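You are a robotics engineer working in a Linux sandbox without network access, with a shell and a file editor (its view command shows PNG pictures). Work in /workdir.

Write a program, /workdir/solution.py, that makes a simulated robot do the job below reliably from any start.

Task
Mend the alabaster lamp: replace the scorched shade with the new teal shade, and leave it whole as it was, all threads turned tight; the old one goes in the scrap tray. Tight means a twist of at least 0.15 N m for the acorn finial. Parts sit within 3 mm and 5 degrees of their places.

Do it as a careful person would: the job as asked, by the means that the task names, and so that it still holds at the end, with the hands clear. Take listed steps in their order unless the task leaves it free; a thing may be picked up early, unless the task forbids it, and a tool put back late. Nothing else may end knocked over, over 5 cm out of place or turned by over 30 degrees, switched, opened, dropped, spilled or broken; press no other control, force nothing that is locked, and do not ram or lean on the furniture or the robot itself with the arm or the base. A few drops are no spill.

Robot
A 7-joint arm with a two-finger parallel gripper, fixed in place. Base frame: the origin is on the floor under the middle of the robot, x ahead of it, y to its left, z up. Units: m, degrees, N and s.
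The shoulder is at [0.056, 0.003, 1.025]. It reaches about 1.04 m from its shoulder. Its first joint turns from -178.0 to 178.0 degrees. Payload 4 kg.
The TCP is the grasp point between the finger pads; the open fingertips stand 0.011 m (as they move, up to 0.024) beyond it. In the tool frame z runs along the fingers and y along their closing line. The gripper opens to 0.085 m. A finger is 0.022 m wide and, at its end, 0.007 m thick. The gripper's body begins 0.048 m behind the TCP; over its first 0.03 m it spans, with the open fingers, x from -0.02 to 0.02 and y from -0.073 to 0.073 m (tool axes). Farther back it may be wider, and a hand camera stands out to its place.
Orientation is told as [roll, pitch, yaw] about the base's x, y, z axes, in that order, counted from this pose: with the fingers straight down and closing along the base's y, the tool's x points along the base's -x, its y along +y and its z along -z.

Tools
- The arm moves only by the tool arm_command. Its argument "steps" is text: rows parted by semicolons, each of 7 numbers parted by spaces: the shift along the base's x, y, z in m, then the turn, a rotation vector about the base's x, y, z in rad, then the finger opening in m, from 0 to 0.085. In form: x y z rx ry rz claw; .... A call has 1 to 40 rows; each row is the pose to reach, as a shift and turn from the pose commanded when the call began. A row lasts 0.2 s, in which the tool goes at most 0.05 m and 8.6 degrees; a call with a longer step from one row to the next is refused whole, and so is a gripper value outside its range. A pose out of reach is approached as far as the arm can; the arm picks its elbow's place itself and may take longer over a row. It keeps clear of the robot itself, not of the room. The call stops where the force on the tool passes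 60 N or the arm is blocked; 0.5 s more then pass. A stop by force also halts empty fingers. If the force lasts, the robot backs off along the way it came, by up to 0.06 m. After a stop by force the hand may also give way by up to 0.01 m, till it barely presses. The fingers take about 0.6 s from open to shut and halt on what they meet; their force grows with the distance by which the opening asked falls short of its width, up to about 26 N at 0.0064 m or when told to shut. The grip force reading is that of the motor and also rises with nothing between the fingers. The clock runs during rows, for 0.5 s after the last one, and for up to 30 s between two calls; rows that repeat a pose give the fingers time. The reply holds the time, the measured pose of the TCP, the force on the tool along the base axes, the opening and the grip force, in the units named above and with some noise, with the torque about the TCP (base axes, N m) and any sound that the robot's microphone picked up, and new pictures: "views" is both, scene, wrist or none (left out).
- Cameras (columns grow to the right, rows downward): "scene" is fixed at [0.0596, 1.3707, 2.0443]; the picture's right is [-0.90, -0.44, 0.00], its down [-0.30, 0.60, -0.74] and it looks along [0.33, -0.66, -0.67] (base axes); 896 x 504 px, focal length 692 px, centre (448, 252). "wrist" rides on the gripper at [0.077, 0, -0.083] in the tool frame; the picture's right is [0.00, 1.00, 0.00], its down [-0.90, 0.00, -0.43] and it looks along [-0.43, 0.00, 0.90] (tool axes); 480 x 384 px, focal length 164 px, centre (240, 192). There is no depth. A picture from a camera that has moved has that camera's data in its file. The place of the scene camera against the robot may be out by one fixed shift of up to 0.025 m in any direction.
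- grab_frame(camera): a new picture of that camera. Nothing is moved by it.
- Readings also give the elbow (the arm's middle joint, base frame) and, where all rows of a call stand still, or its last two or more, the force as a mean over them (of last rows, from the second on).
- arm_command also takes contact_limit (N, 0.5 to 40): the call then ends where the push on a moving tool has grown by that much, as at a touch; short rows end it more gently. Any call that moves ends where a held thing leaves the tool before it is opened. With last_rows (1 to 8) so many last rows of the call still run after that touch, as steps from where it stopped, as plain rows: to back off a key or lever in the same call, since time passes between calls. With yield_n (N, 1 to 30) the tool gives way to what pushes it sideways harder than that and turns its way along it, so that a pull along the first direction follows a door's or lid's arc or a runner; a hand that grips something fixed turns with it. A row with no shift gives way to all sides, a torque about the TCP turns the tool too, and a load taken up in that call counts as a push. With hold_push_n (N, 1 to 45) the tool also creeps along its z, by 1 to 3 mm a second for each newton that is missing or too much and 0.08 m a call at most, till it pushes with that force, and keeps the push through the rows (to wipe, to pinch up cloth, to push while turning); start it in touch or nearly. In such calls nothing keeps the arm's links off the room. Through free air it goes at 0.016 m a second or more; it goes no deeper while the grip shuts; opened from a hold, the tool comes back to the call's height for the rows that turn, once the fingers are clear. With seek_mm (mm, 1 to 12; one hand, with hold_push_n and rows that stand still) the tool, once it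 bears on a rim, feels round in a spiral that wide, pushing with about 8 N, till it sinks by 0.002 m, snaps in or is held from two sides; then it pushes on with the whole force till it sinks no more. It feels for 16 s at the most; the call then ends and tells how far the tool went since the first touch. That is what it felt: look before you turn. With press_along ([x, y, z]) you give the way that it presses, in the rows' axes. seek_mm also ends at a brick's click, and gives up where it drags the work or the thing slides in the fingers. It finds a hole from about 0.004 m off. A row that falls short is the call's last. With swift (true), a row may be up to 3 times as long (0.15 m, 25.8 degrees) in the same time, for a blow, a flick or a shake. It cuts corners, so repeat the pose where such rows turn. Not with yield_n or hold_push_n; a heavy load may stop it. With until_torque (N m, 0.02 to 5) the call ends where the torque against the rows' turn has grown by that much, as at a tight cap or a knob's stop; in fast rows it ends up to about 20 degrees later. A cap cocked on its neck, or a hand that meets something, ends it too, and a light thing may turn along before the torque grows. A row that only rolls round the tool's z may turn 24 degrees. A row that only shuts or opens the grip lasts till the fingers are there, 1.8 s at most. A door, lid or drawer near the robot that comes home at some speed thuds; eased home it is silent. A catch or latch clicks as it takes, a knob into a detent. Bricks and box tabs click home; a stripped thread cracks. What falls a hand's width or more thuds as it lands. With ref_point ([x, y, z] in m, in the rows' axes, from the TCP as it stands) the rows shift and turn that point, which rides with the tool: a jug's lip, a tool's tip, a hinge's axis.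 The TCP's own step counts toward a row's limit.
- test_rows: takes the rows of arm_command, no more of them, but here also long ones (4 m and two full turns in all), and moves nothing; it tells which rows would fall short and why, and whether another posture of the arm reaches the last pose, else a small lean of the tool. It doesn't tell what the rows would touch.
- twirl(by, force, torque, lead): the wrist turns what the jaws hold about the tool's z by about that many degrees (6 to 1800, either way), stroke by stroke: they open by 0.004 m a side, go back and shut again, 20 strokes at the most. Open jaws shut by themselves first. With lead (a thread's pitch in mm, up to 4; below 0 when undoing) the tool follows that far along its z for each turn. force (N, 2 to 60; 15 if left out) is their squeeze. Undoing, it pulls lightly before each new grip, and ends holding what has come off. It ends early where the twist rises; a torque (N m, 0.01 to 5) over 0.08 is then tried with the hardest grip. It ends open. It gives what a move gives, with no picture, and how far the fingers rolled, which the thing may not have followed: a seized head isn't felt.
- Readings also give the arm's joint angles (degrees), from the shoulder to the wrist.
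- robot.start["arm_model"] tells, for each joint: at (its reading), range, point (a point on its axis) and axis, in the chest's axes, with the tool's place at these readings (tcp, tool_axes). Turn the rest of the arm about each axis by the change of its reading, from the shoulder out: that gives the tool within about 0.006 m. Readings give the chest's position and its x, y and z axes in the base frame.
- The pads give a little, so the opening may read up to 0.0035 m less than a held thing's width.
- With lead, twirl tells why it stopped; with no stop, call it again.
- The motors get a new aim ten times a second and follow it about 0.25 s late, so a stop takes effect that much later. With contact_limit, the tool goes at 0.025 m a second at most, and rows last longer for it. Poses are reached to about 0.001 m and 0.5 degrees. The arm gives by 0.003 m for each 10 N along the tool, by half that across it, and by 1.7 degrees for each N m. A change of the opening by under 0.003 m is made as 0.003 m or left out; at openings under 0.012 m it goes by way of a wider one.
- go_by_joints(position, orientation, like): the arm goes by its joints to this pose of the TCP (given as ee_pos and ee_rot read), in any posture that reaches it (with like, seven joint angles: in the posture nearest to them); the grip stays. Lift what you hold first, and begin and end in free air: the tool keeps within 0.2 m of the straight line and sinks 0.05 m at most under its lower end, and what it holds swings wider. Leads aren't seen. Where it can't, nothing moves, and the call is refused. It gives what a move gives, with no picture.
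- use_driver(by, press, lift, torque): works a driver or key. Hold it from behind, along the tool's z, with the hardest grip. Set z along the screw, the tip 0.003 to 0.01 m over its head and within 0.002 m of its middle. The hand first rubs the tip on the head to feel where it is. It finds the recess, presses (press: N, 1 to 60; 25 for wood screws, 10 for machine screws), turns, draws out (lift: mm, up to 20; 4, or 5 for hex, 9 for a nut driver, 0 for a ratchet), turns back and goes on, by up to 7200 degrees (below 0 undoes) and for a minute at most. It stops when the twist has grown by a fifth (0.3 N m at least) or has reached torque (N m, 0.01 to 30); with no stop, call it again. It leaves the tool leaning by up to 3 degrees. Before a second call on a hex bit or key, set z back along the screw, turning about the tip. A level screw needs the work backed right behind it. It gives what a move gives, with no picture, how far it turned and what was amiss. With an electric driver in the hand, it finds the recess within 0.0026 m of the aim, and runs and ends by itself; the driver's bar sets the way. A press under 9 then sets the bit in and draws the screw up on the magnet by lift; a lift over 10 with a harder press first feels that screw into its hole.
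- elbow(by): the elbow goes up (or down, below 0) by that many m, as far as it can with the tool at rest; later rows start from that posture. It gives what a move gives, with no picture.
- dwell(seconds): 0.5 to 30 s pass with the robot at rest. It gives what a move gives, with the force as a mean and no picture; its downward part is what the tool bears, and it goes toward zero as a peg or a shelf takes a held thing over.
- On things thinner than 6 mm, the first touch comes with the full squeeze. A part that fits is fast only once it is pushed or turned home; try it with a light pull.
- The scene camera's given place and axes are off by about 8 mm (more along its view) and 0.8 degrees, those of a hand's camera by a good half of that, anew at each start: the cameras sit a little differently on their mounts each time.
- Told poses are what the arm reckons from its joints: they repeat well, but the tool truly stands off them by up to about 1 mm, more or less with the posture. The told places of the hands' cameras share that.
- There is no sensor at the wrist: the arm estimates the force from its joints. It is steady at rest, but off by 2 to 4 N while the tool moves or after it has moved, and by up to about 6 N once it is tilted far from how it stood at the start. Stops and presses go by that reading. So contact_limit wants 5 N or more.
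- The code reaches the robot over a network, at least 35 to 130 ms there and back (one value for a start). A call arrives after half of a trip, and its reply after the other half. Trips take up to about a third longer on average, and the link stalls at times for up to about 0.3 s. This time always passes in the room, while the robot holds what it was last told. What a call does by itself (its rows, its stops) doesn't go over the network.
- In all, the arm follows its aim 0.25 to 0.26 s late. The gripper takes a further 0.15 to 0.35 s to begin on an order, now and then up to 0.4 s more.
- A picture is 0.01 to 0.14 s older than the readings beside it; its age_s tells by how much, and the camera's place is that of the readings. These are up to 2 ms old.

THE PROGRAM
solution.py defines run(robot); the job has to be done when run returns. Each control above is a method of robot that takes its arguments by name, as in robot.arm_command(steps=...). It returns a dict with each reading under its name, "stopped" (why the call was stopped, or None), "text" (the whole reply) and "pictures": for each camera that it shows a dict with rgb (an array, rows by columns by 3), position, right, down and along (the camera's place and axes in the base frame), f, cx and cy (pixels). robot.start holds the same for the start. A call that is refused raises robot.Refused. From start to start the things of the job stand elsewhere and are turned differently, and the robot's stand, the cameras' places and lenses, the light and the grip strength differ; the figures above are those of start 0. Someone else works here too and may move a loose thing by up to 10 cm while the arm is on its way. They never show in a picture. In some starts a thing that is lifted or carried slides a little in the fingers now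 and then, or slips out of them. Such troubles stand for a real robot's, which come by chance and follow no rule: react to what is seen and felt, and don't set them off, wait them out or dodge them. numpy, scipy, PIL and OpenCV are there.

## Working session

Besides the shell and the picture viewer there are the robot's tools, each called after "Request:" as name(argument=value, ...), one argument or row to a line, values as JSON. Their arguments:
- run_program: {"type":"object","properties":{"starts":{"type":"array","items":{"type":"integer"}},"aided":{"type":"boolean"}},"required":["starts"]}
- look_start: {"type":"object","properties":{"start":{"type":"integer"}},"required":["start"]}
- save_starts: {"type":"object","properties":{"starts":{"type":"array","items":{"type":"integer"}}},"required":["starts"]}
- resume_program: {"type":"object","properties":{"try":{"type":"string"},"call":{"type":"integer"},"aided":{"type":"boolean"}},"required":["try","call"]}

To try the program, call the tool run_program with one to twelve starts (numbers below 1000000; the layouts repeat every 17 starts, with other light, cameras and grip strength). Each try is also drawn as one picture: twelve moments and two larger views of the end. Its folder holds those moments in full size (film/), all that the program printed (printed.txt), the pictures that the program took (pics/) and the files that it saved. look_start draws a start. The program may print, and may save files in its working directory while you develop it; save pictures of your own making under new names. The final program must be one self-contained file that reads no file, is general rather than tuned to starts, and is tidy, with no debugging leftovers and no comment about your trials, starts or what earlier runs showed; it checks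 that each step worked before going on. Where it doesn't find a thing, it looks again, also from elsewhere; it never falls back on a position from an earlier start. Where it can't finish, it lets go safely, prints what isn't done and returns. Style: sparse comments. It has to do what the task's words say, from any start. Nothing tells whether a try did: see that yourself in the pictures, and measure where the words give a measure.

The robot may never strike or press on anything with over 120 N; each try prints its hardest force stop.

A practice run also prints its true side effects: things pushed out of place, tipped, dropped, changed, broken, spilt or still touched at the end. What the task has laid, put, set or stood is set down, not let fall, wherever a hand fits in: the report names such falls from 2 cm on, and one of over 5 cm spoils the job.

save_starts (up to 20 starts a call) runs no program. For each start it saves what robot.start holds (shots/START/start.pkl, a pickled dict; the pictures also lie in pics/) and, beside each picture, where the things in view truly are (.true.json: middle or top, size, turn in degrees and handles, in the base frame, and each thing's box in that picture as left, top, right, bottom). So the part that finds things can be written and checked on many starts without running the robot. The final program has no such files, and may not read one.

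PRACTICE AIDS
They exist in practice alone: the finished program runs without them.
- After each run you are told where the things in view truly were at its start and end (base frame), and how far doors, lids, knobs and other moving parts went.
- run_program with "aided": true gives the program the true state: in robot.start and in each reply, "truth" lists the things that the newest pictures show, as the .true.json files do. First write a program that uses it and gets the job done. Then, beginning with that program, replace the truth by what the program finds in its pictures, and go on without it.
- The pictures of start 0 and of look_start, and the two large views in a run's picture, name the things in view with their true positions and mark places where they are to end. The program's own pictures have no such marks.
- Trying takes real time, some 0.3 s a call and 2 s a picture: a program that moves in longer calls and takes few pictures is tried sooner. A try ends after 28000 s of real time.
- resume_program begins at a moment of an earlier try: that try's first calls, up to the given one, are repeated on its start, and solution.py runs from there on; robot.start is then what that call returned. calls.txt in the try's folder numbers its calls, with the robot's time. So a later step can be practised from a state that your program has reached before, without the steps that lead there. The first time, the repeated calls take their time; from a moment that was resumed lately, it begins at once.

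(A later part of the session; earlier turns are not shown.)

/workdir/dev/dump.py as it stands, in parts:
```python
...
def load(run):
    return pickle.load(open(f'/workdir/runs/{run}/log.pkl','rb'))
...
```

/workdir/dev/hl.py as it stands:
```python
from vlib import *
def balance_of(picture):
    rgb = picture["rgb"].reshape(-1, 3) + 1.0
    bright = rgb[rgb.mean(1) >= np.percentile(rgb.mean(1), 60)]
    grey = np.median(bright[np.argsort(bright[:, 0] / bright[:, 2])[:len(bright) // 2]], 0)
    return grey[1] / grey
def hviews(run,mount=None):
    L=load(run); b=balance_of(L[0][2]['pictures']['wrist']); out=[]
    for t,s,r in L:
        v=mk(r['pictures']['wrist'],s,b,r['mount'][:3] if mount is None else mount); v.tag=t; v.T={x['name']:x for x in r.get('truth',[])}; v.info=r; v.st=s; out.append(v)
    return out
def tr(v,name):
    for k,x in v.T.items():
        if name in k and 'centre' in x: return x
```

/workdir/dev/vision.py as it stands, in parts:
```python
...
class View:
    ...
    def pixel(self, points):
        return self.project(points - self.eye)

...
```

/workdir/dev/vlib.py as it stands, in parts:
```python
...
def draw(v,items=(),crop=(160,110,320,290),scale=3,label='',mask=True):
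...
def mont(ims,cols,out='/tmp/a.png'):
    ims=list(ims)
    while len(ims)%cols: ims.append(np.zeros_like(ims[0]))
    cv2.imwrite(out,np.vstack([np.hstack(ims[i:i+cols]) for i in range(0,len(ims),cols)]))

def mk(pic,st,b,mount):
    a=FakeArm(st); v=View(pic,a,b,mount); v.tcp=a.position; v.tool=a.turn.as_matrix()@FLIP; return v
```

```bash
cd /workdir/runs; cat 022_start*/exp.txt | sort; grep -h "twirl\|comes_up" 022_start{7,1,12}/trace.txt | cut -c1-190
```

```text
acorn finial axis ran 0.001 from lamp 0.001 z 0.233 tilt 0
acorn finial axis ran 0.103 from lamp 0.103 z 0.015 tilt 0
acorn finial high ran 0.001 from lamp 0.156 z 0.015 tilt 0
acorn finial low7 ran 0.001 from lamp 0.158 z 0.015 tilt 0
acorn finial off3 ran 0.017 from lamp 0.048 z 0.202 tilt 10
acorn finial off3 ran 0.052 from lamp 0.069 z 0.011 tilt 127
acorn finial off3 ran 0.19 from lamp 0.219 z 0.011 tilt 127
acorn finial off7 ran 0.829 from lamp 0.891 z -0.727 tilt 90
acorn finial off7 ran 1.548 from lamp 1.618 z -0.729 tilt 127
acorn finial off7 ran 1.771 from lamp 1.823 z -0.727 tilt 90
copper rosette axis ran 0.0 from lamp 0.0 z 0.207 tilt 0
copper rosette axis ran 0.0 from lamp 0.0 z 0.207 tilt 0
copper rosette low7 ran 0.003 from lamp 0.16 z 0.005 tilt 0
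copper rosette low7 ran 0.005 from lamp 0.159 z 0.005 tilt 0
copper rosette off3 ran 0.01 from lamp 0.039 z 0.193 tilt 10
copper rosette off3 ran 0.151 from lamp 0.175 z 0.016 tilt 90
copper rosette off3 ran 0.165 from lamp 0.194 z 0.016 tilt 90
copper rosette off7 ran 0.064 from lamp 0.13 z 0.005 tilt 0
diffuser disc axis ran 0.001 from lamp 0.0 z 0.196 tilt 0
diffuser disc axis ran 0.002 from lamp 0.002 z 0.196 tilt 0
diffuser disc high ran 0.001 from lamp 0.176 z 0.006 tilt 0
diffuser disc high ran 0.003 from lamp 0.179 z 0.006 tilt 0
diffuser disc low7 ran 0.001 from lamp 0.174 z 0.006 tilt 0
scorched shade high ran 0.025 from lamp 0.166 z 0.073 tilt 16
scorched shade high ran 0.028 from lamp 0.166 z 0.073 tilt 16
scorched shade off3 ran 0.027 from lamp 0.022 z 0.065 tilt 10
48 :unscrew twirl [0.6708, -0.0007, 0.9786] [0.1, 0.2, -155.1] w0.0384 F[-0.7, 0.9, -0.6]   -25.0
124 :unscrew twirl [0.6696, -0.0003, 0.9806] [0.1, -0.1, -15.4] w0.0384 F[0.6, 0.8, -2.2]   -860.0
195 :unscrew twirl [0.67, -0.0004, 0.9827] [-0.3, -0.1, -5.2] w0.0384 F[-0.1, 1.3, -1.5]   -730.0
261 :unscrew twirl [0.6697, -0.0005, 0.9898] [1.1, -0.5, -140.1] w0.0256 F[0.5, 0.2, -2.9] it has come off its thread and is still held  -585.0
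48 :unscrew twirl [0.5696, 0.2004, 0.9772] [-0.1, -0.2, -133.8] w0.0407 F[0.1, -0.2, -0.4]   -25.0
125 :unscrew twirl [0.5693, 0.2005, 0.9811] [-0.2, -0.1, 25.8] w0.0407 F[-0.8, 0.7, -0.7]   -880.0
196 :unscrew twirl [0.57, 0.2006, 0.9835] [0.5, -0.3, 25.6] w0.0407 F[0.8, -0.3, 0.2]   -720.0
248 :unscrew twirl [0.5701, 0.2003, 0.9898] [0.7, 0.2, 25.7] w0.0268 F[-1.6, 0.5, -2.1] it has come off its thread and is still held  -540.0
47 :unscrew twirl [0.5699, 0.0498, 0.9782] [0.1, -0.1, -149.4] w0.0389 F[-0.3, 0.7, 2.2]   -25.0
124 :unscrew twirl [0.5695, 0.0501, 0.9816] [-0.7, -0.2, 20.5] w0.0396 F[-0.4, -0.5, -0.1]   -890.0
194 :unscrew twirl [0.5705, 0.0503, 0.9831] [0.2, -0.5, 20.8] w0.0384 F[-1.2, 0.1, -0.6]   -720.0
262 :unscrew twirl [0.5698, 0.0499, 0.986] [0.2, 0.8, -134.4] w0.0384 F[-0.5, -0.4, 1.7]   -565.0
266 :unscrew>comes_up  [0.5695, 0.0496, 0.9939] [0.0, 0.1, -134.4] w0.0255 F[-0.2, -0.1, -1.4]   
```

```bash
cd /workdir/runs; for s in 5 8 3 9 11 14 16; do echo "-- $s"; grep -h "twirl\|comes_up" 022_start$s/trace.txt | awk '{$1="";print}' | sed 's/\[0[^]]*\] \[[^]]*\]//; s/F\[/F/' | cut -c1-130; done
```

```text
-- 5
 :unscrew twirl  w0.0388 F0.1, -1.9, 0.4] -25.0
 :unscrew twirl  w0.0384 F0.4, -0.6, -0.2] -890.0
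 :unscrew twirl  w0.0384 F-1.0, -1.0, 0.5] -720.0
 :unscrew twirl  w0.0384 F-0.2, -0.4, 0.6] the twist at the wrist rose to the torque asked for -546.0
 :unscrew>comes_up  w0.0256 F-0.8, -0.9, -0.7]
-- 8
 :unscrew twirl  w0.0409 F0.1, -1.5, -0.1] -25.0
 :unscrew twirl  w0.0403 F-0.9, -0.5, 0.3] -870.0
 :unscrew twirl  w0.04 F0.5, -1.4, -0.2] -720.0
 :unscrew twirl  w0.0389 F1.6, -1.1, 0.6] the twist at the wrist rose to the torque asked for -541.0
 :unscrew>comes_up  w0.0255 F0.5, -0.7, -1.1]
-- 3
 :unscrew twirl  w0.0384 F1.2, 0.0, -0.1] -25.0
 :unscrew twirl  w0.0384 F-0.3, 0.2, -1.2] -880.0
 :unscrew twirl  w0.0384 F-1.6, -0.5, -0.7] -710.0
 :unscrew twirl  w0.026 F-0.6, -0.1, -1.7] it has come off its thread and is still held -585.0
-- 9
 :unscrew twirl  w0.0409 F-1.0, 1.7, 0.6] -25.0
 :unscrew twirl  w0.0409 F-0.1, 0.5, 0.4] -900.0
 :unscrew twirl  w0.0405 F-0.7, -0.4, 0.9] -720.0
 :unscrew twirl  w0.0395 F-0.7, 0.4, 1.6] -555.0
 :unscrew>comes_up  w0.0256 F-1.1, 0.2, -1.2]
-- 11
 :unscrew twirl  w0.0388 F0.0, -1.2, 0.3] -25.0
 :unscrew twirl  w0.0396 F0.4, -1.1, 0.0] -890.0
 :unscrew twirl  w0.0384 F0.7, -1.4, 0.0] -720.0
 :unscrew twirl  w0.0257 F-0.3, -1.1, -3.0] it has come off its thread and is still held -540.0
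-- 14
 :unscrew twirl  w0.0408 F-0.2, 0.6, 0.3] -25.0
 :unscrew twirl  w0.0408 F0.2, 0.8, 0.2] -890.0
 :unscrew twirl  w0.0404 F0.8, 0.7, -1.2] -720.0
 :unscrew twirl  w0.0264 F0.3, -0.7, -0.2] it has come off its thread and is still held -565.0
-- 16
 :unscrew twirl  w0.0387 F-0.2, -0.1, 1.5] -25.0
 :unscrew twirl  w0.0384 F0.1, -0.7, 0.1] -890.0
 :unscrew twirl  w0.0384 F1.3, 0.6, 1.1] -720.0
 :unscrew twirl  w0.0256 F-1.1, 0.0, -0.4] it has come off its thread and is still held -540.0
```

```bash
cd /workdir/dev; cat > t19.py <<'E'
from hl import *
ims=[]
V=hviews('018_start3')
for v in V:
    t=tr(v,'rosette')
    if t and t['centre'][2]<0.75 and np.linalg.norm(v.eye-t['centre'])<0.19 and len(ims)<6:
        q=v.pixel(np.array(t['centre'])).astype(int)
        if 35<q[0]<445 and 35<q[1]<349 and v.clear[q[1],q[0]]: ims.append(draw(v,[],crop=(q[0]-30,q[1]-30,q[0]+30,q[1]+30),scale=4,mask=False))
for run,name in (('022_start7','rosette'),('022_start14','rosette'),('022_start14','finial'),('022_start1','finial'),('022_start16','rosette'),('022_start9','finial')):
    L=[x for x in load(run) if 'wrist' in x[2]['pictures']]; b=balance_of(L[0][2]['pictures']['wrist']); best=None
    for t,s,r in L[6:]:
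        T=[x for x in r['truth'] if name in x['name'] and 'centre' in x]
        if T and T[0]['tilt']>5:
            v=mk(r['pictures']['wrist'],s,b,r['mount']); q=v.pixel(np.array(T[0]['centre'])).astype(int); d=np.linalg.norm(v.eye-T[0]['centre'])
            if 30<q[0]<450 and 30<q[1]<354 and (best is None or d<best[0]): best=(d,v,q)
    if best: d,v,q=best; ims.append(draw(v,[],crop=(q[0]-30,q[1]-30,q[0]+30,q[1]+30),scale=4,mask=False,label=run[-7:]))
mont(ims,6)
E
python3 t19.py
```

```text
(no output)
```

View /tmp/a.png

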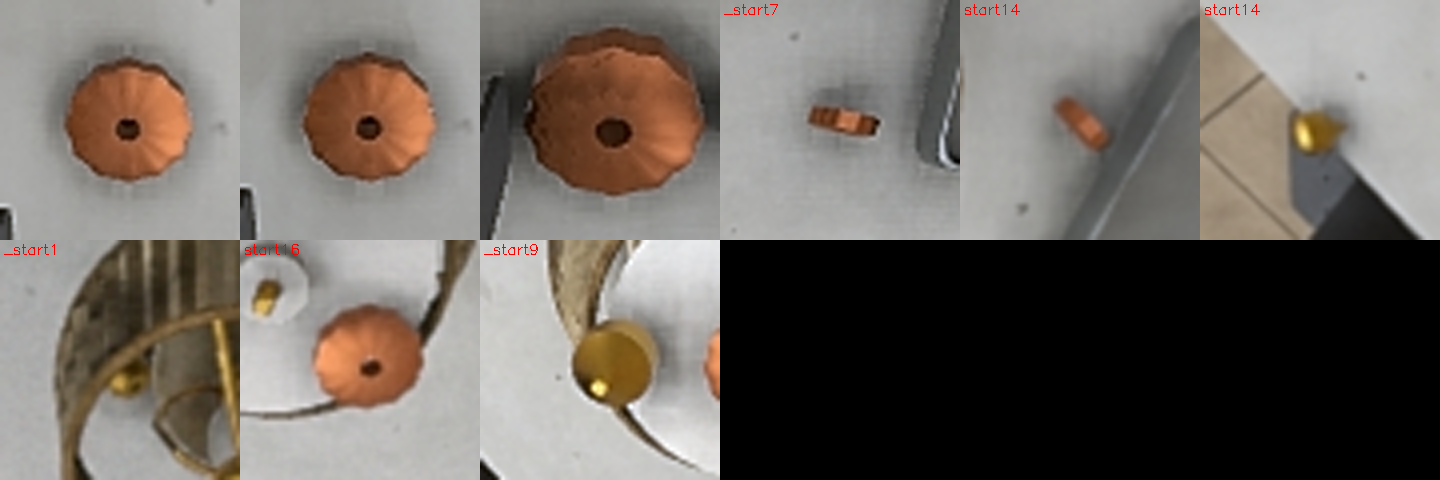

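```bash
cd /workdir/dev; ls; wc -l motion.py vision.py parts.py job.py harness.py; cat build.sh; cat motion.py
```

```text
aided.py
build.sh
dump.py
expA.py
expB.py
expC.py
expD.py
expE.py
harness.py
hl.py
job.py
lib.py
mont.py
motion.py
mounts.pkl
mounts17.pkl
parts.py
t1.py
t10.py
t11.py
t12.py
t13.py
t14.py
t15.py
t16.py
t17.py
t18.py
t19.py
t2.py
t3.py
t4.py
t5.py
t6.py
t7.py
t8.py
t9.py
vision.py
vlib.py
  182 motion.py
  266 vision.py
   37 parts.py
  551 job.py
   51 harness.py
 1087 total
#!/bin/bash
cd /workdir/dev; cat motion.py vision.py parts.py job.py > ../solution.py
[ "$1" = final ] || cat harness.py >> ../solution.py
python3 -m py_compile ../solution.py; python3 -m pyflakes ../solution.py 2>/dev/null | head
from contextlib import suppress

import cv2
import numpy as np
from scipy.optimize import least_squares
from scipy.spatial.transform import Rotation

UP = np.array([0.0, 0.0, 1.0])
FLIP = np.diag([-1.0, 1.0, -1.0])
STRETCH = 0.992
OPEN = 0.085
STUD_TOP = 0.22
THREAD = 6 * 360
TIGHT = 0.22
SPOKE_HEIGHT = 0.095
TRAY_HALF = 0.111


class Trouble(Exception):
    """The job can't go on."""


class Setback(Trouble):
    """A step went wrong and can be begun again."""


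def at(xy, z):
    return np.array([xy[0], xy[1], z])


def wrap(angle, period=360.0):
    return (angle + period / 2) % period - period / 2


def heading(degrees):
    return np.array([np.cos(np.radians(degrees)), np.sin(np.radians(degrees))])


def tip_length(opening):
    """How far the fingertips stand beyond the TCP."""
    return np.interp(opening, [0.0, 0.025, 0.045, 0.065, 0.085], [0.024, 0.0238, 0.022, 0.018, 0.011])


class Arm:
    """Absolute moves. A pose is a TCP position, a yaw, and a lean away from the shoulder."""

    def __init__(self, robot):
        self.robot = robot
        self.claw = OPEN
        model = robot.start["arm_model"]
        joints = np.array(model["point"])
        self.shoulder = at(joints[0], joints[1][2]) + robot.start["chest position"]
        self.span = np.linalg.norm(joints[3] - joints[1]) + np.linalg.norm(joints[5] - joints[3])
        self.hand = np.linalg.norm(model["tcp"] - joints[5])
        self.adopt(robot.start)

    @property
    def position(self):
        return np.array(self.state["ee_pos"], float)

    @property
    def turn(self):
        return Rotation.from_euler("xyz", self.state["ee_rot"], degrees=True)

    @property
    def width(self):
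        return self.state["grip_width"]

    @property
    def lost_hold(self):
        return "left the tool" in (self.state["stopped"] or "")

    def azimuth(self, p):
        return np.degrees(np.arctan2(p[1] - self.shoulder[1], p[0] - self.shoulder[0]))

    def radius(self, p):
        return np.linalg.norm(np.asarray(p)[:2] - self.shoulder[:2])

    def easy_yaw(self, p):
        """The yaw at which the last joint is in the middle of its range."""
        return self.azimuth(p) - 180.0

    def attitude(self, p, yaw, lean=0.0):
        side = at(heading(self.azimuth(p) - 90), 0.0)
        return Rotation.from_rotvec(side * np.radians(lean)) * Rotation.from_euler("z", yaw, degrees=True)

    def axes(self, p, yaw, lean=0.0):
        return self.attitude(p, yaw, lean).as_matrix() @ FLIP

    def lean_needed(self, p, stretch=STRETCH):
        leans = np.arange(0.0, 60.0, 0.25)
        out = self.radius(p) - self.hand * np.sin(np.radians(leans))
        up = p[2] + self.hand * np.cos(np.radians(leans)) - self.shoulder[2]
        fits = np.hypot(out, up) <= stretch * self.span
        return leans[np.argmax(fits)] if fits.any() else leans[-1]

    def adopt(self, reply):
        self.state = reply
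        self.aim, self.aim_turn = self.position, self.turn
        w = self.turn.as_quat()
        rough = self.easy_yaw(self.aim) + reply["joint angles"][6]
        self.yaw = rough + wrap(np.degrees(2 * np.arctan2(w[2], w[3])) - rough)
        self.lean = 0.0

    def send(self, poses, **options):
        """Runs (position, yaw, lean) rows; tells whether all of them ran."""
        for first in range(0, len(poses), 40):
            batch = poses[first:first + 40]
            turns = [self.attitude(*pose) for pose in batch]
            rows = [[*(pose[0] - self.aim), *(turn * self.aim_turn.inv()).as_rotvec(), self.claw]
                    for pose, turn in zip(batch, turns)]
            steps = "; ".join(" ".join(f"{v:.5f}" for v in row) for row in rows)
            begin = self.aim
            self.state = self.robot.arm_command(steps=steps, **options)
            last = len(batch) - 1
            if self.state["stopped"]:
                last = int(np.argmin([np.linalg.norm(pose[0] - self.position) + 0.1 * (turn * self.turn.inv()).magnitude()
                                      for pose, turn in zip(batch, turns)]))
            self.aim, self.yaw, self.lean = batch[last]
            self.aim_turn = turns[last]
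            if self.state["stopped"]:
                way = batch[last][0] - (batch[last - 1][0] if last else begin)
                self.aim = self.aim + way * (way @ (self.position - self.aim)) / max(way @ way, 1e-12)
            if np.linalg.norm(self.position - self.aim) > 0.003:
                self.aim = self.position
            if (self.turn * self.aim_turn.inv()).magnitude() > np.radians(2):
                self.aim_turn = self.turn
            if self.state["stopped"]:
                return False
        return True

    def line(self, begin, end, step):
        (p0, yaw0, lean0), (p1, yaw1, lean1) = begin, end
        count = int(max(1, np.ceil(np.linalg.norm(p1 - p0) / step), np.ceil(abs(yaw1 - yaw0) / 7)))
        while True:
            poses = [begin]
            for s in np.arange(1, count + 1) / count:
                p = p0 + s * (p1 - p0)
                poses.append((p, yaw0 + s * (yaw1 - yaw0), max(lean0 + s * (lean1 - lean0), self.lean_needed(p))))
            turns = [self.attitude(*pose) for pose in poses]
            if max((b * a.inv()).magnitude() for a, b in zip(turns, turns[1:])) < np.radians(7.5) or count > 80:
                return poses[1:]
            count += 1

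    def move(self, *targets, yaw=None, lean=0.0, claw=None, step=0.03, **options):
        """Straight lines through the targets, leaning outward where the reach asks for it."""
        self.claw = self.claw if claw is None else claw
        targets = [np.array(t, float) for t in targets]
        easy = self.easy_yaw(targets[-1])
        yaw = self.yaw if yaw is None else easy + wrap(yaw - easy)
        lengths = np.cumsum([np.linalg.norm((b - a)[:2]) + 1e-6 for a, b in zip([self.aim] + targets, targets)])
        poses = [(self.aim, self.yaw, self.lean)]
        for target, done in zip(targets, lengths / lengths[-1]):
            end = (target, self.yaw + done * (yaw - self.yaw), max(done * lean, self.lean_needed(target)))
            poses += self.line(poses[-1], end, step)
        arrived = self.send(poses[1:], **options)
        if arrived and not options and len(poses) > 3:
            self.aim = self.aim + 0.3 * (self.position - self.aim)
        return arrived

    def feel_down(self, z, force=5.0, step=0.002):
        """Sinks to z at most; tells whether something was met on the way."""
        return not self.move(at(self.aim, z), lean=self.lean, step=step, contact_limit=force)

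    def jaws(self, opening):
        self.claw = opening
        self.state = self.robot.arm_command(steps=f"0 0 0 0 0 0 {opening:.4f}; " * 2 + f"0 0 0 0 0 0 {opening:.4f}")
        return self.width

    def unfold(self, p):
        """Goes to p in the plain posture: elbow up, last joint centred."""
        azimuth = self.azimuth(p)
        self.adopt(self.robot.go_by_joints(position=[float(v) for v in p], orientation=[0.0, 0.0, float(wrap(azimuth - 180))],
                                           like=[float(azimuth), 15.0, 0.0, 70.0, 0.0, 95.0, 0.0]))

    def raise_elbow(self):
        if abs(self.state["joint angles"][2]) > 20:
            self.state = self.robot.elbow(by=0.3)

    def twirl(self, **options):
        self.adopt(self.robot.twirl(**options))
        return self.state["stopped"] or ""
```

```bash
cd /workdir/dev; cat vision.py parts.py
```

```text
def ramp(x, low, high):
    return np.clip((x - low) / (high - low), 0.0, 1.0).astype(np.float32)


def sample(image, pixels):
    flat = pixels.reshape(-1, 2).astype(np.float32)
    count = len(flat)
    flat = np.vstack([flat, np.zeros((-count % 1024, 2), np.float32)]).reshape(-1, 1024, 2)
    values = cv2.remap(image, flat, None, cv2.INTER_LINEAR, borderMode=cv2.BORDER_REPLICATE)
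    return values.reshape(-1, *image.shape[2:])[:count].reshape(pixels.shape[:-1] + image.shape[2:])


def grid(centre, reach, step):
    line = np.arange(-np.ceil(reach / step), np.ceil(reach / step) + 1) * step
    return np.stack(np.meshgrid(line, line, indexing="ij"), -1).reshape(-1, 2) + np.asarray(centre)[:2]


class View:
    """A white-balanced picture of the hand's camera. A ray is told by its run per unit of fall."""

    def __init__(self, picture, arm, balance, mount):
        self.rgb = (picture["rgb"] * balance).astype(np.float32)
        self.f, self.centre = picture["f"], np.array([picture["cx"], picture["cy"]]) - 0.5
        self.axes = np.array([picture[k] for k in ("right", "down", "along")])
        self.eye = picture["position"] + mount @ self.axes
        self.maps = {}
        self.clear = np.pad(np.ones(np.array(self.rgb.shape[:2]) - 4, np.float32), 2)
        self.hide_gripper(arm)

    def project(self, rays):
        local = rays @ self.axes.T
        return self.f * local[..., :2] / np.maximum(local[..., 2:], 1e-6) + self.centre

    def pixel(self, points):
        return self.project(points - self.eye)

    def rays(self, pixels):
        flat = (pixels - self.centre) / self.f
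        return flat @ self.axes[:2] + self.axes[2]

    def colour(self, name):
        """How well each pixel fits that colour, 0 to 1."""
        if not self.maps:
            r, g, b = np.moveaxis(np.log(cv2.GaussianBlur(self.rgb, (0, 0), 0.6) + 6), 2, 0)
            grey = ramp(np.maximum(abs(r - b), abs(r - g)), 0.2, 0.1)
            level = np.percentile(g[(grey > 0.5)], 75)
            self.maps = {
                "light": g - level,
                "bare": grey * ramp(g - level, -0.75, -0.5),
                "warm": ramp(r - b, 0.12, 0.3),
                "teal": ramp(g - r, 0.1, 0.3),
                "brass": ramp(r - b, 0.5, 0.85) * ramp(r - g, 0.5, 0.38),
                "copper": ramp(r - b, 0.4, 0.7) * ramp(r - g, 0.32, 0.42),
            }
            self.maps["metal"] = ramp(r - b, 0.3, 0.8)
            self.maps["white"] = 3 * np.clip(self.maps["light"], -1, 1) - self.maps["warm"]
            self.maps["solid"] = 1 - self.maps["bare"]
            self.maps["cool"] = 1 - self.maps["warm"]
            self.maps["dark"] = -np.clip(self.maps["light"], -2, 1)
        return self.maps[name]

    def hide(self, points, clear=0.0):
        """Leaves out of all searches what these points span, or takes it in again."""
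        depth = (points - self.eye) @ self.axes[2]
        if np.sum(depth > 0.005) > 2:
            pixels = np.clip(self.pixel(points[depth > 0.005]), -5000, 5000)
            cv2.fillConvexPoly(self.clear, cv2.convexHull(np.round(pixels).astype(np.int32)), clear)

    def hide_round(self, rings, foot, margin=0.002, clear=0.0):
        ways = heading(np.arange(0, 360, 15)).T
        self.hide(np.array([foot + at((r + margin) * way, z) for r, z in rings for way in ways]), clear)

    def hide_gripper(self, arm):
        inner, tip = arm.width / 2 - 0.0005, tip_length(arm.width)
        solids = [[(x, y, -0.08) for x in (-0.04, 0.036) for y in (-0.09, 0.09)]
                  + [(x, y, -0.04) for x in (-0.03, 0.021) for y in (-0.09, 0.09)]]
        for section in ([(inner, tip), (inner + 0.011, tip), (inner, -0.04), (inner + 0.034, -0.04)],
                        [(inner, tip - 0.03), (inner + 0.036, tip - 0.03), (inner - 0.005, -0.05), (0.09, -0.05)]):
            solids += [[(x, side * y, z) for x in (-0.0115, 0.0115) for y, z in section] for side in (-1, 1)]
        for corners in solids:
            self.hide(arm.position + np.array(corners) @ (arm.turn.as_matrix() @ FLIP).T)


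def support(eye, rings, ways):
    """For a round thing seen from eye (in its own frame): the outline's rays in each of these directions."""
    fall = np.maximum(eye[..., None, 2] - rings[:, 1], 1e-3)
    centres = -eye[..., None, :2] / fall[..., None]
    radii = rings[:, 0] / fall
    reach = centres @ ways.T + radii[..., None]
    ring = np.argmax(reach, -2)
    rays = np.take_along_axis(centres, ring[..., None], -2) + np.take_along_axis(radii, ring, -1)[..., None] * ways
    return np.concatenate([rays, -np.ones(rays.shape[:-1] + (1,))], -1)


def tilt_matrix(pose):
    return Rotation.from_rotvec([pose[3], pose[4], 0.0]).as_matrix()


class Edge:
    """The outline of coaxial rings (radius, height), with a colour inside that differs from the outside."""

    def __init__(self, rings, colour, count=36):
        self.rings, self.colour = np.array(rings, float), colour
        self.ways = heading(np.arange(count) * 360.0 / count).T

    def trace(self, view, feet, tilt=np.eye(3)):
        """Pixels on the outline, and unit steps outward."""
        rays = support((view.eye - feet) @ tilt, self.rings, self.ways)
        pixels = view.project(rays @ tilt.T)
        out = view.project((rays + 1e-3 * np.c_[self.ways, np.zeros(len(self.ways))]) @ tilt.T) - pixels
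        scale = np.linalg.norm(out, axis=-1, keepdims=True) + 1e-9
        return pixels, out / scale, scale[..., 0] * 1e3

    def contrast(self, view, feet, slack):
        pixels, out, scale = self.trace(view, feet)
        size = scale * self.rings[:, 0].max() / (view.eye[2] - feet[:, 2:] - self.rings[0, 1])
        depth = np.minimum(2.5 if self.colour in ("brass", "copper", "metal") else 1.5, 0.7 * size)
        inner, outer = pixels - depth[..., None] * out, pixels + (1.5 + slack) * out
        seen = sample(view.clear, inner) * sample(view.clear, outer)
        colour = view.colour(self.colour)
        step = np.clip(sample(colour, inner) - sample(colour, outer), -0.5, 1.0)
        return (seen * step).sum(-1) / np.maximum(seen.sum(-1), 0.35 * len(self.ways))

    def measure(self, view, pose, window):
        """The nearest matching edges in the picture: pixels, directions, weights."""
        pixels, out, scale = self.trace(view, pose[:3], tilt_matrix(pose))
        offsets = np.arange(-window - 0.75, window + 0.76, 0.25)
        places = pixels[:, None] + offsets[:, None] * out[:, None]
        values = sample(view.rgb, places) @ CHANNELS[self.colour]
        steps = values[:, :-6] - values[:, 6:]
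        best = np.argmax(steps * np.exp(-0.3 * (offsets[3:-3] / window) ** 2), 1)
        rows, middle = np.arange(len(best)), np.clip(best, 2, steps.shape[1] - 3)
        before, peak, after = (steps[rows, middle + k] for k in (-2, 0, 2))
        shift = np.clip(0.25 * (before - after) / np.minimum(before - 2 * peak + after, -1e-6), -0.5, 0.5)
        found = pixels + (offsets[middle + 3] + shift)[:, None] * out
        good = (best == middle) & (peak > 5) & (sample(view.clear, places).min(1) > 0.5)
        return found[good], self.ways[good], (scale * np.sqrt(np.clip(peak, 0, 40) / 40))[good]

    def misfit(self, view, pose, marks):
        pixels, ways, weights = marks
        tilt = tilt_matrix(pose)
        rays = view.rays(pixels) @ tilt
        model = support((view.eye - pose[:3]) @ tilt, self.rings, ways)
        return weights * ((rays[:, :2] / -rays[:, 2:] - model[:, :2]) * ways).sum(1)


class Wall:
    """The colour of a shade's wall where it faces the camera; from straight above it tells nothing."""

    def __init__(self, colour):
        self.colour = colour
        ways = heading(np.arange(0, 360, 15)).T
        self.points, self.normals = np.c_[0.07 * ways, np.full(len(ways), 0.043)], np.c_[0.96 * ways, np.full(len(ways), 0.28)]

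    def contrast(self, view, feet, slack):
        points = feet[:, None] + self.points
        sight = (view.eye - points) / np.linalg.norm(view.eye - points, axis=-1, keepdims=True)
        pixels = view.pixel(points)
        seen = sample(view.clear, pixels) * ramp((sight * self.normals).sum(-1), 0.2, 0.35)
        return ((seen * sample(view.colour(self.colour), pixels)).sum(-1) + 0.6) / (seen.sum(-1) + 1)


CHANNELS = {name: np.array(weights, np.float32) for name, weights in {
    "white": (0.0, 0.5, 0.5), "dark": (-0.33, -0.33, -0.33), "warm": (1.0, 0.0, -1.2), "cool": (-1.0, 0.0, 1.2),
    "solid": (-0.33, -0.33, -0.33), "brass": (0.7, 0.0, -1.0), "copper": (0.7, 0.0, -1.0), "metal": (0.7, 0.0, -1.0)}.items()}


def refine(view, edges, pose, free=(0, 1), windows=(3.0, 1.5)):
    """Fits the free parts of a pose (foot x y z, tilt about x y); gives it with the share of outline that agrees."""
    pose, free = np.r_[pose, np.zeros(5 - len(pose))], list(free)
    begin = pose.copy()
    for window in windows:
        marks = [edge.measure(view, pose, window) for edge in edges]

        def misfit(values):
            pose[free] = values
            return np.concatenate([edge.misfit(view, pose, m) for edge, m in zip(edges, marks)] + [(pose - begin)[free] * 20])

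        fit = least_squares(misfit, pose[free], loss="cauchy", f_scale=0.3, x_scale=np.array([1, 1, 1, 15, 15])[free] * 1e-3)
        agree = np.sum(abs(misfit(fit.x)[:-len(free)]) < 0.5)
    return pose, agree / sum(len(edge.ways) for edge in edges)


def search(view, edges, centre, reach, allowed=None):
    """The foot near centre at which these outlines show best, and the contrast of each there."""
    step = 1.5 * (view.eye[2] - centre[2]) / view.f
    for last in (False, True):
        places = grid(centre, reach, step)
        feet = np.c_[places, np.full(len(places), centre[2])]
        feet = feet[allowed(places)] if allowed else feet
        if not len(feet):
            return centre, np.zeros(len(edges))
        scores = np.hstack([[edge.contrast(view, chunk, 0.0 if last else 0.7) for edge in edges]
                            for chunk in np.array_split(feet, len(feet) // 4000 + 1)])
        best = np.argmax(np.sqrt(np.maximum(scores, 0)).sum(0))
        centre, reach, step = feet[best], step, step / 3
    return centre, scores[:, best]


def calibrate(views, feet, height):
    """From where one thing of known height shows as the hand turns: the camera's shift, the thing's place, the misfit."""
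    table = np.vstack([np.c_[-view.axes.T, np.eye(3)[:, :2]] for view in views])
    seen = np.ravel(np.array(feet) - height * UP)
    x = np.linalg.lstsq(table, seen, rcond=None)[0]
    return x[:3], x[3:], np.abs(table @ x - seen).max()


def spoke_heading(view, pose):
    """The heading of one of a shade's three spokes, and how clearly they show."""
    angles = np.arange(0.0, 360.0, 1.0)
    along, across = heading(angles).T[:, None], heading(angles + 90).T[:, None]
    radii = np.arange(0.016, 0.047, 0.002)[:, None]
    values, seen = [], 1.0
    for side in (0.0, -0.005, 0.005):
        flat = radii * along + side * across
        pixels = view.pixel(pose[:3] + np.dstack([flat, np.full(flat.shape[:2], SPOKE_HEIGHT)]) @ tilt_matrix(pose).T)
        values.append(sample(view.rgb, pixels) @ CHANNELS["brass"])
        seen = seen * sample(view.clear, pixels)
    ridge = np.clip(values[0] - np.maximum(values[1], values[2]), 0, 60) * seen
    scores = ridge.reshape(3, 120, -1).sum((0, 2)) / np.maximum(seen.reshape(3, 120, -1).sum((0, 2)), 16)
    near = np.arange(-4, 5) + np.argmax(scores)
    return np.average(near, weights=scores[near % 120] ** 2 + 1e-9), scores.max()


def find_lamp(view):
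    """The foot of the diffuser disc: a white plate on a beige shade, with metal in its middle."""
    metal = (view.colour("metal") * view.clear > 0.6).astype(np.uint8)
    _, _, stats, middles = cv2.connectedComponentsWithStats(metal)
    best, found = 0.45, None
    for size, middle in zip(stats[1:, cv2.CC_STAT_AREA], middles[1:]):
        ray = view.rays(middle)
        if not 15 < size < 1500 or ray[2] > -0.5:
            continue
        for fall in np.geomspace(0.2, 0.6, 20):
            foot, scores = search(view, LAMP_TOP, view.eye + ray * fall / -ray[2] - 0.025 * UP, 0.008)
            if scores.min() > best:
                best, found = scores.min(), foot
    return None if found is None else refine(view, [PLATE], found, free=(0, 1, 2))[0][:3]


def tray_rim(centre, turn, half=TRAY_HALF):
    side = np.c_[np.linspace(-half, half, 10)[:-1] + half / 9, np.full(9, half)]
    corners = [np.array([heading(turn + k), heading(turn + k + 90)]) for k in (0, 90, 180, 270)]
    return np.asarray(centre)[..., None, :2] + np.vstack([side @ corner for corner in corners])


def find_tray(view, table, centre, reach):
    """The middle and turn of a dark-rimmed grey square on the bare table, or None."""
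    def read(name, places, turn, half, height):
        flat = tray_rim(places, turn, half)
        pixels = view.pixel(np.dstack([flat, np.full(flat.shape[:2], table + height)]))
        return sample(view.colour(name), pixels), sample(view.clear, pixels)

    turns, step = np.arange(0.0, 90.0, 10.0), 0.012
    for _ in range(3):
        places, scores = grid(centre, reach, step), []
        for turn in turns:
            (rim, seen), (outside, also) = read("light", places, turn, TRAY_HALF, 0.027), read("light", places, turn, 0.145, 0.015)
            grey = read("cool", places, turn, TRAY_HALF, 0.027)[0] * read("bare", places, turn, 0.145, 0.015)[0]
            scores.append((np.clip(outside - rim, -0.2, 0.6) * grey * seen * also).sum(1) / np.maximum((seen * also).sum(1), 18))
        turn, place = np.unravel_index(np.argmax(scores), (len(turns), len(places)))
        centre, turn = places[place], turns[turn]
        turns, reach, step = turn + np.arange(-2, 3) * (turns[1] - turns[0]) / 3, step, step / 3
    return (centre, turn) if np.max(scores) > 0.25 else None


class Part:
    """Heights count from the part's foot; seat is that foot's height over the table when it is on the lamp."""

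    def __init__(self, name, rings, cues, least, seat, grip, opening, widths, aside):
        self.name, self.rings, self.cues, self.least = name, np.array(rings), cues, np.array(least)
        self.edges = [cue for cue in cues if isinstance(cue, Edge)]
        self.seat, self.grip, self.opening, self.widths, self.aside = seat, grip, opening, widths, aside
        self.radius, self.height = self.rings.max(0)
        self.spoked = self.radius > 0.06


SHADE_RINGS = [(0.0825, 0.0), (0.0553, 0.094), (0.0113, 0.104)]
PLATE = Edge([(0.049, 0.0), (0.049, 0.003)], "white", 72)
LAMP_TOP = [PLATE, Edge([(0.0825, -0.104), (0.0553, -0.012)], "solid"), Edge([(0.0167, 0.012), (0.0125, 0.036)], "metal", 18)]
SKIRT = Edge(SHADE_RINGS[:2], "solid", 48)
HUB = Edge([(0.0113, 0.094), (0.0113, 0.104)], "brass")
RIM = [Edge([(0.0553, 0.092), (0.0553, 0.094)], "warm", 48), Edge([(0.0513, 0.0925)], "cool", 48)]
SADDLE = Edge([(0.0115, 0.178), (0.0115, 0.18)], "brass")

FINIAL = Part("acorn finial", [(0.013, 0.0), (0.013, 0.014), (0.002, 0.03)],
              [Edge([(0.011, 0.0), (0.0125, 0.015), (0.002, 0.0285)], "brass")], [0.35], seat=0.212, grip=0.0255, opening=0.04, widths=(0.022, 0.03), aside=0.025)
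ROSETTE = Part("copper rosette", [(0.017, 0.0), (0.017, 0.01)], [Edge([(0.0167, 0.0), (0.0167, 0.0063)], "copper")],
               [0.5], seat=0.202, grip=0.025, opening=0.046, widths=(0.028, 0.037), aside=0.025)
DISC = Part("diffuser disc", [(0.049, 0.0), (0.049, 0.003), (0.011, 0.012)], [PLATE, Edge([(0.0035, 0.012)], "dark", 16)],
            [0.25, 0.3], seat=0.19, grip=0.0275, opening=0.038, widths=(0.018, 0.025), aside=0.07)
OLD = Part("scorched shade", SHADE_RINGS, [SKIRT, HUB, Wall("warm")],
           [0.2, 0.25, 0.4], seat=0.086, grip=0.094, opening=0.018, widths=(0.0015, 0.007), aside=0.0)
NEW = Part("teal shade", SHADE_RINGS, [SKIRT, HUB, Wall("teal")],
           [0.2, 0.25, 0.25], seat=0.086, grip=0.094, opening=0.018, widths=(0.0015, 0.007), aside=0.01)

LAMP_RINGS = np.array([(0.084, 0.0), (0.084, 0.086), (0.056, 0.18), (0.05, 0.195), (0.017, 0.245)])
RIM_POST = np.array([(0.012, 0.0), (0.012, 0.03)])
HAND = np.array([(x, side * y, z, r) for side in (-1, 1) for x, y, z, r in
                 ((0, 0.028, 0.01, 0.013), (0, 0.036, -0.02, 0.02), (0, 0.05, -0.065, 0.025), (0.07, 0.025, -0.1, 0.035))]
                + [(0, 0, -z, 0.05) for z in (0.11, 0.16, 0.21, 0.26)])
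```

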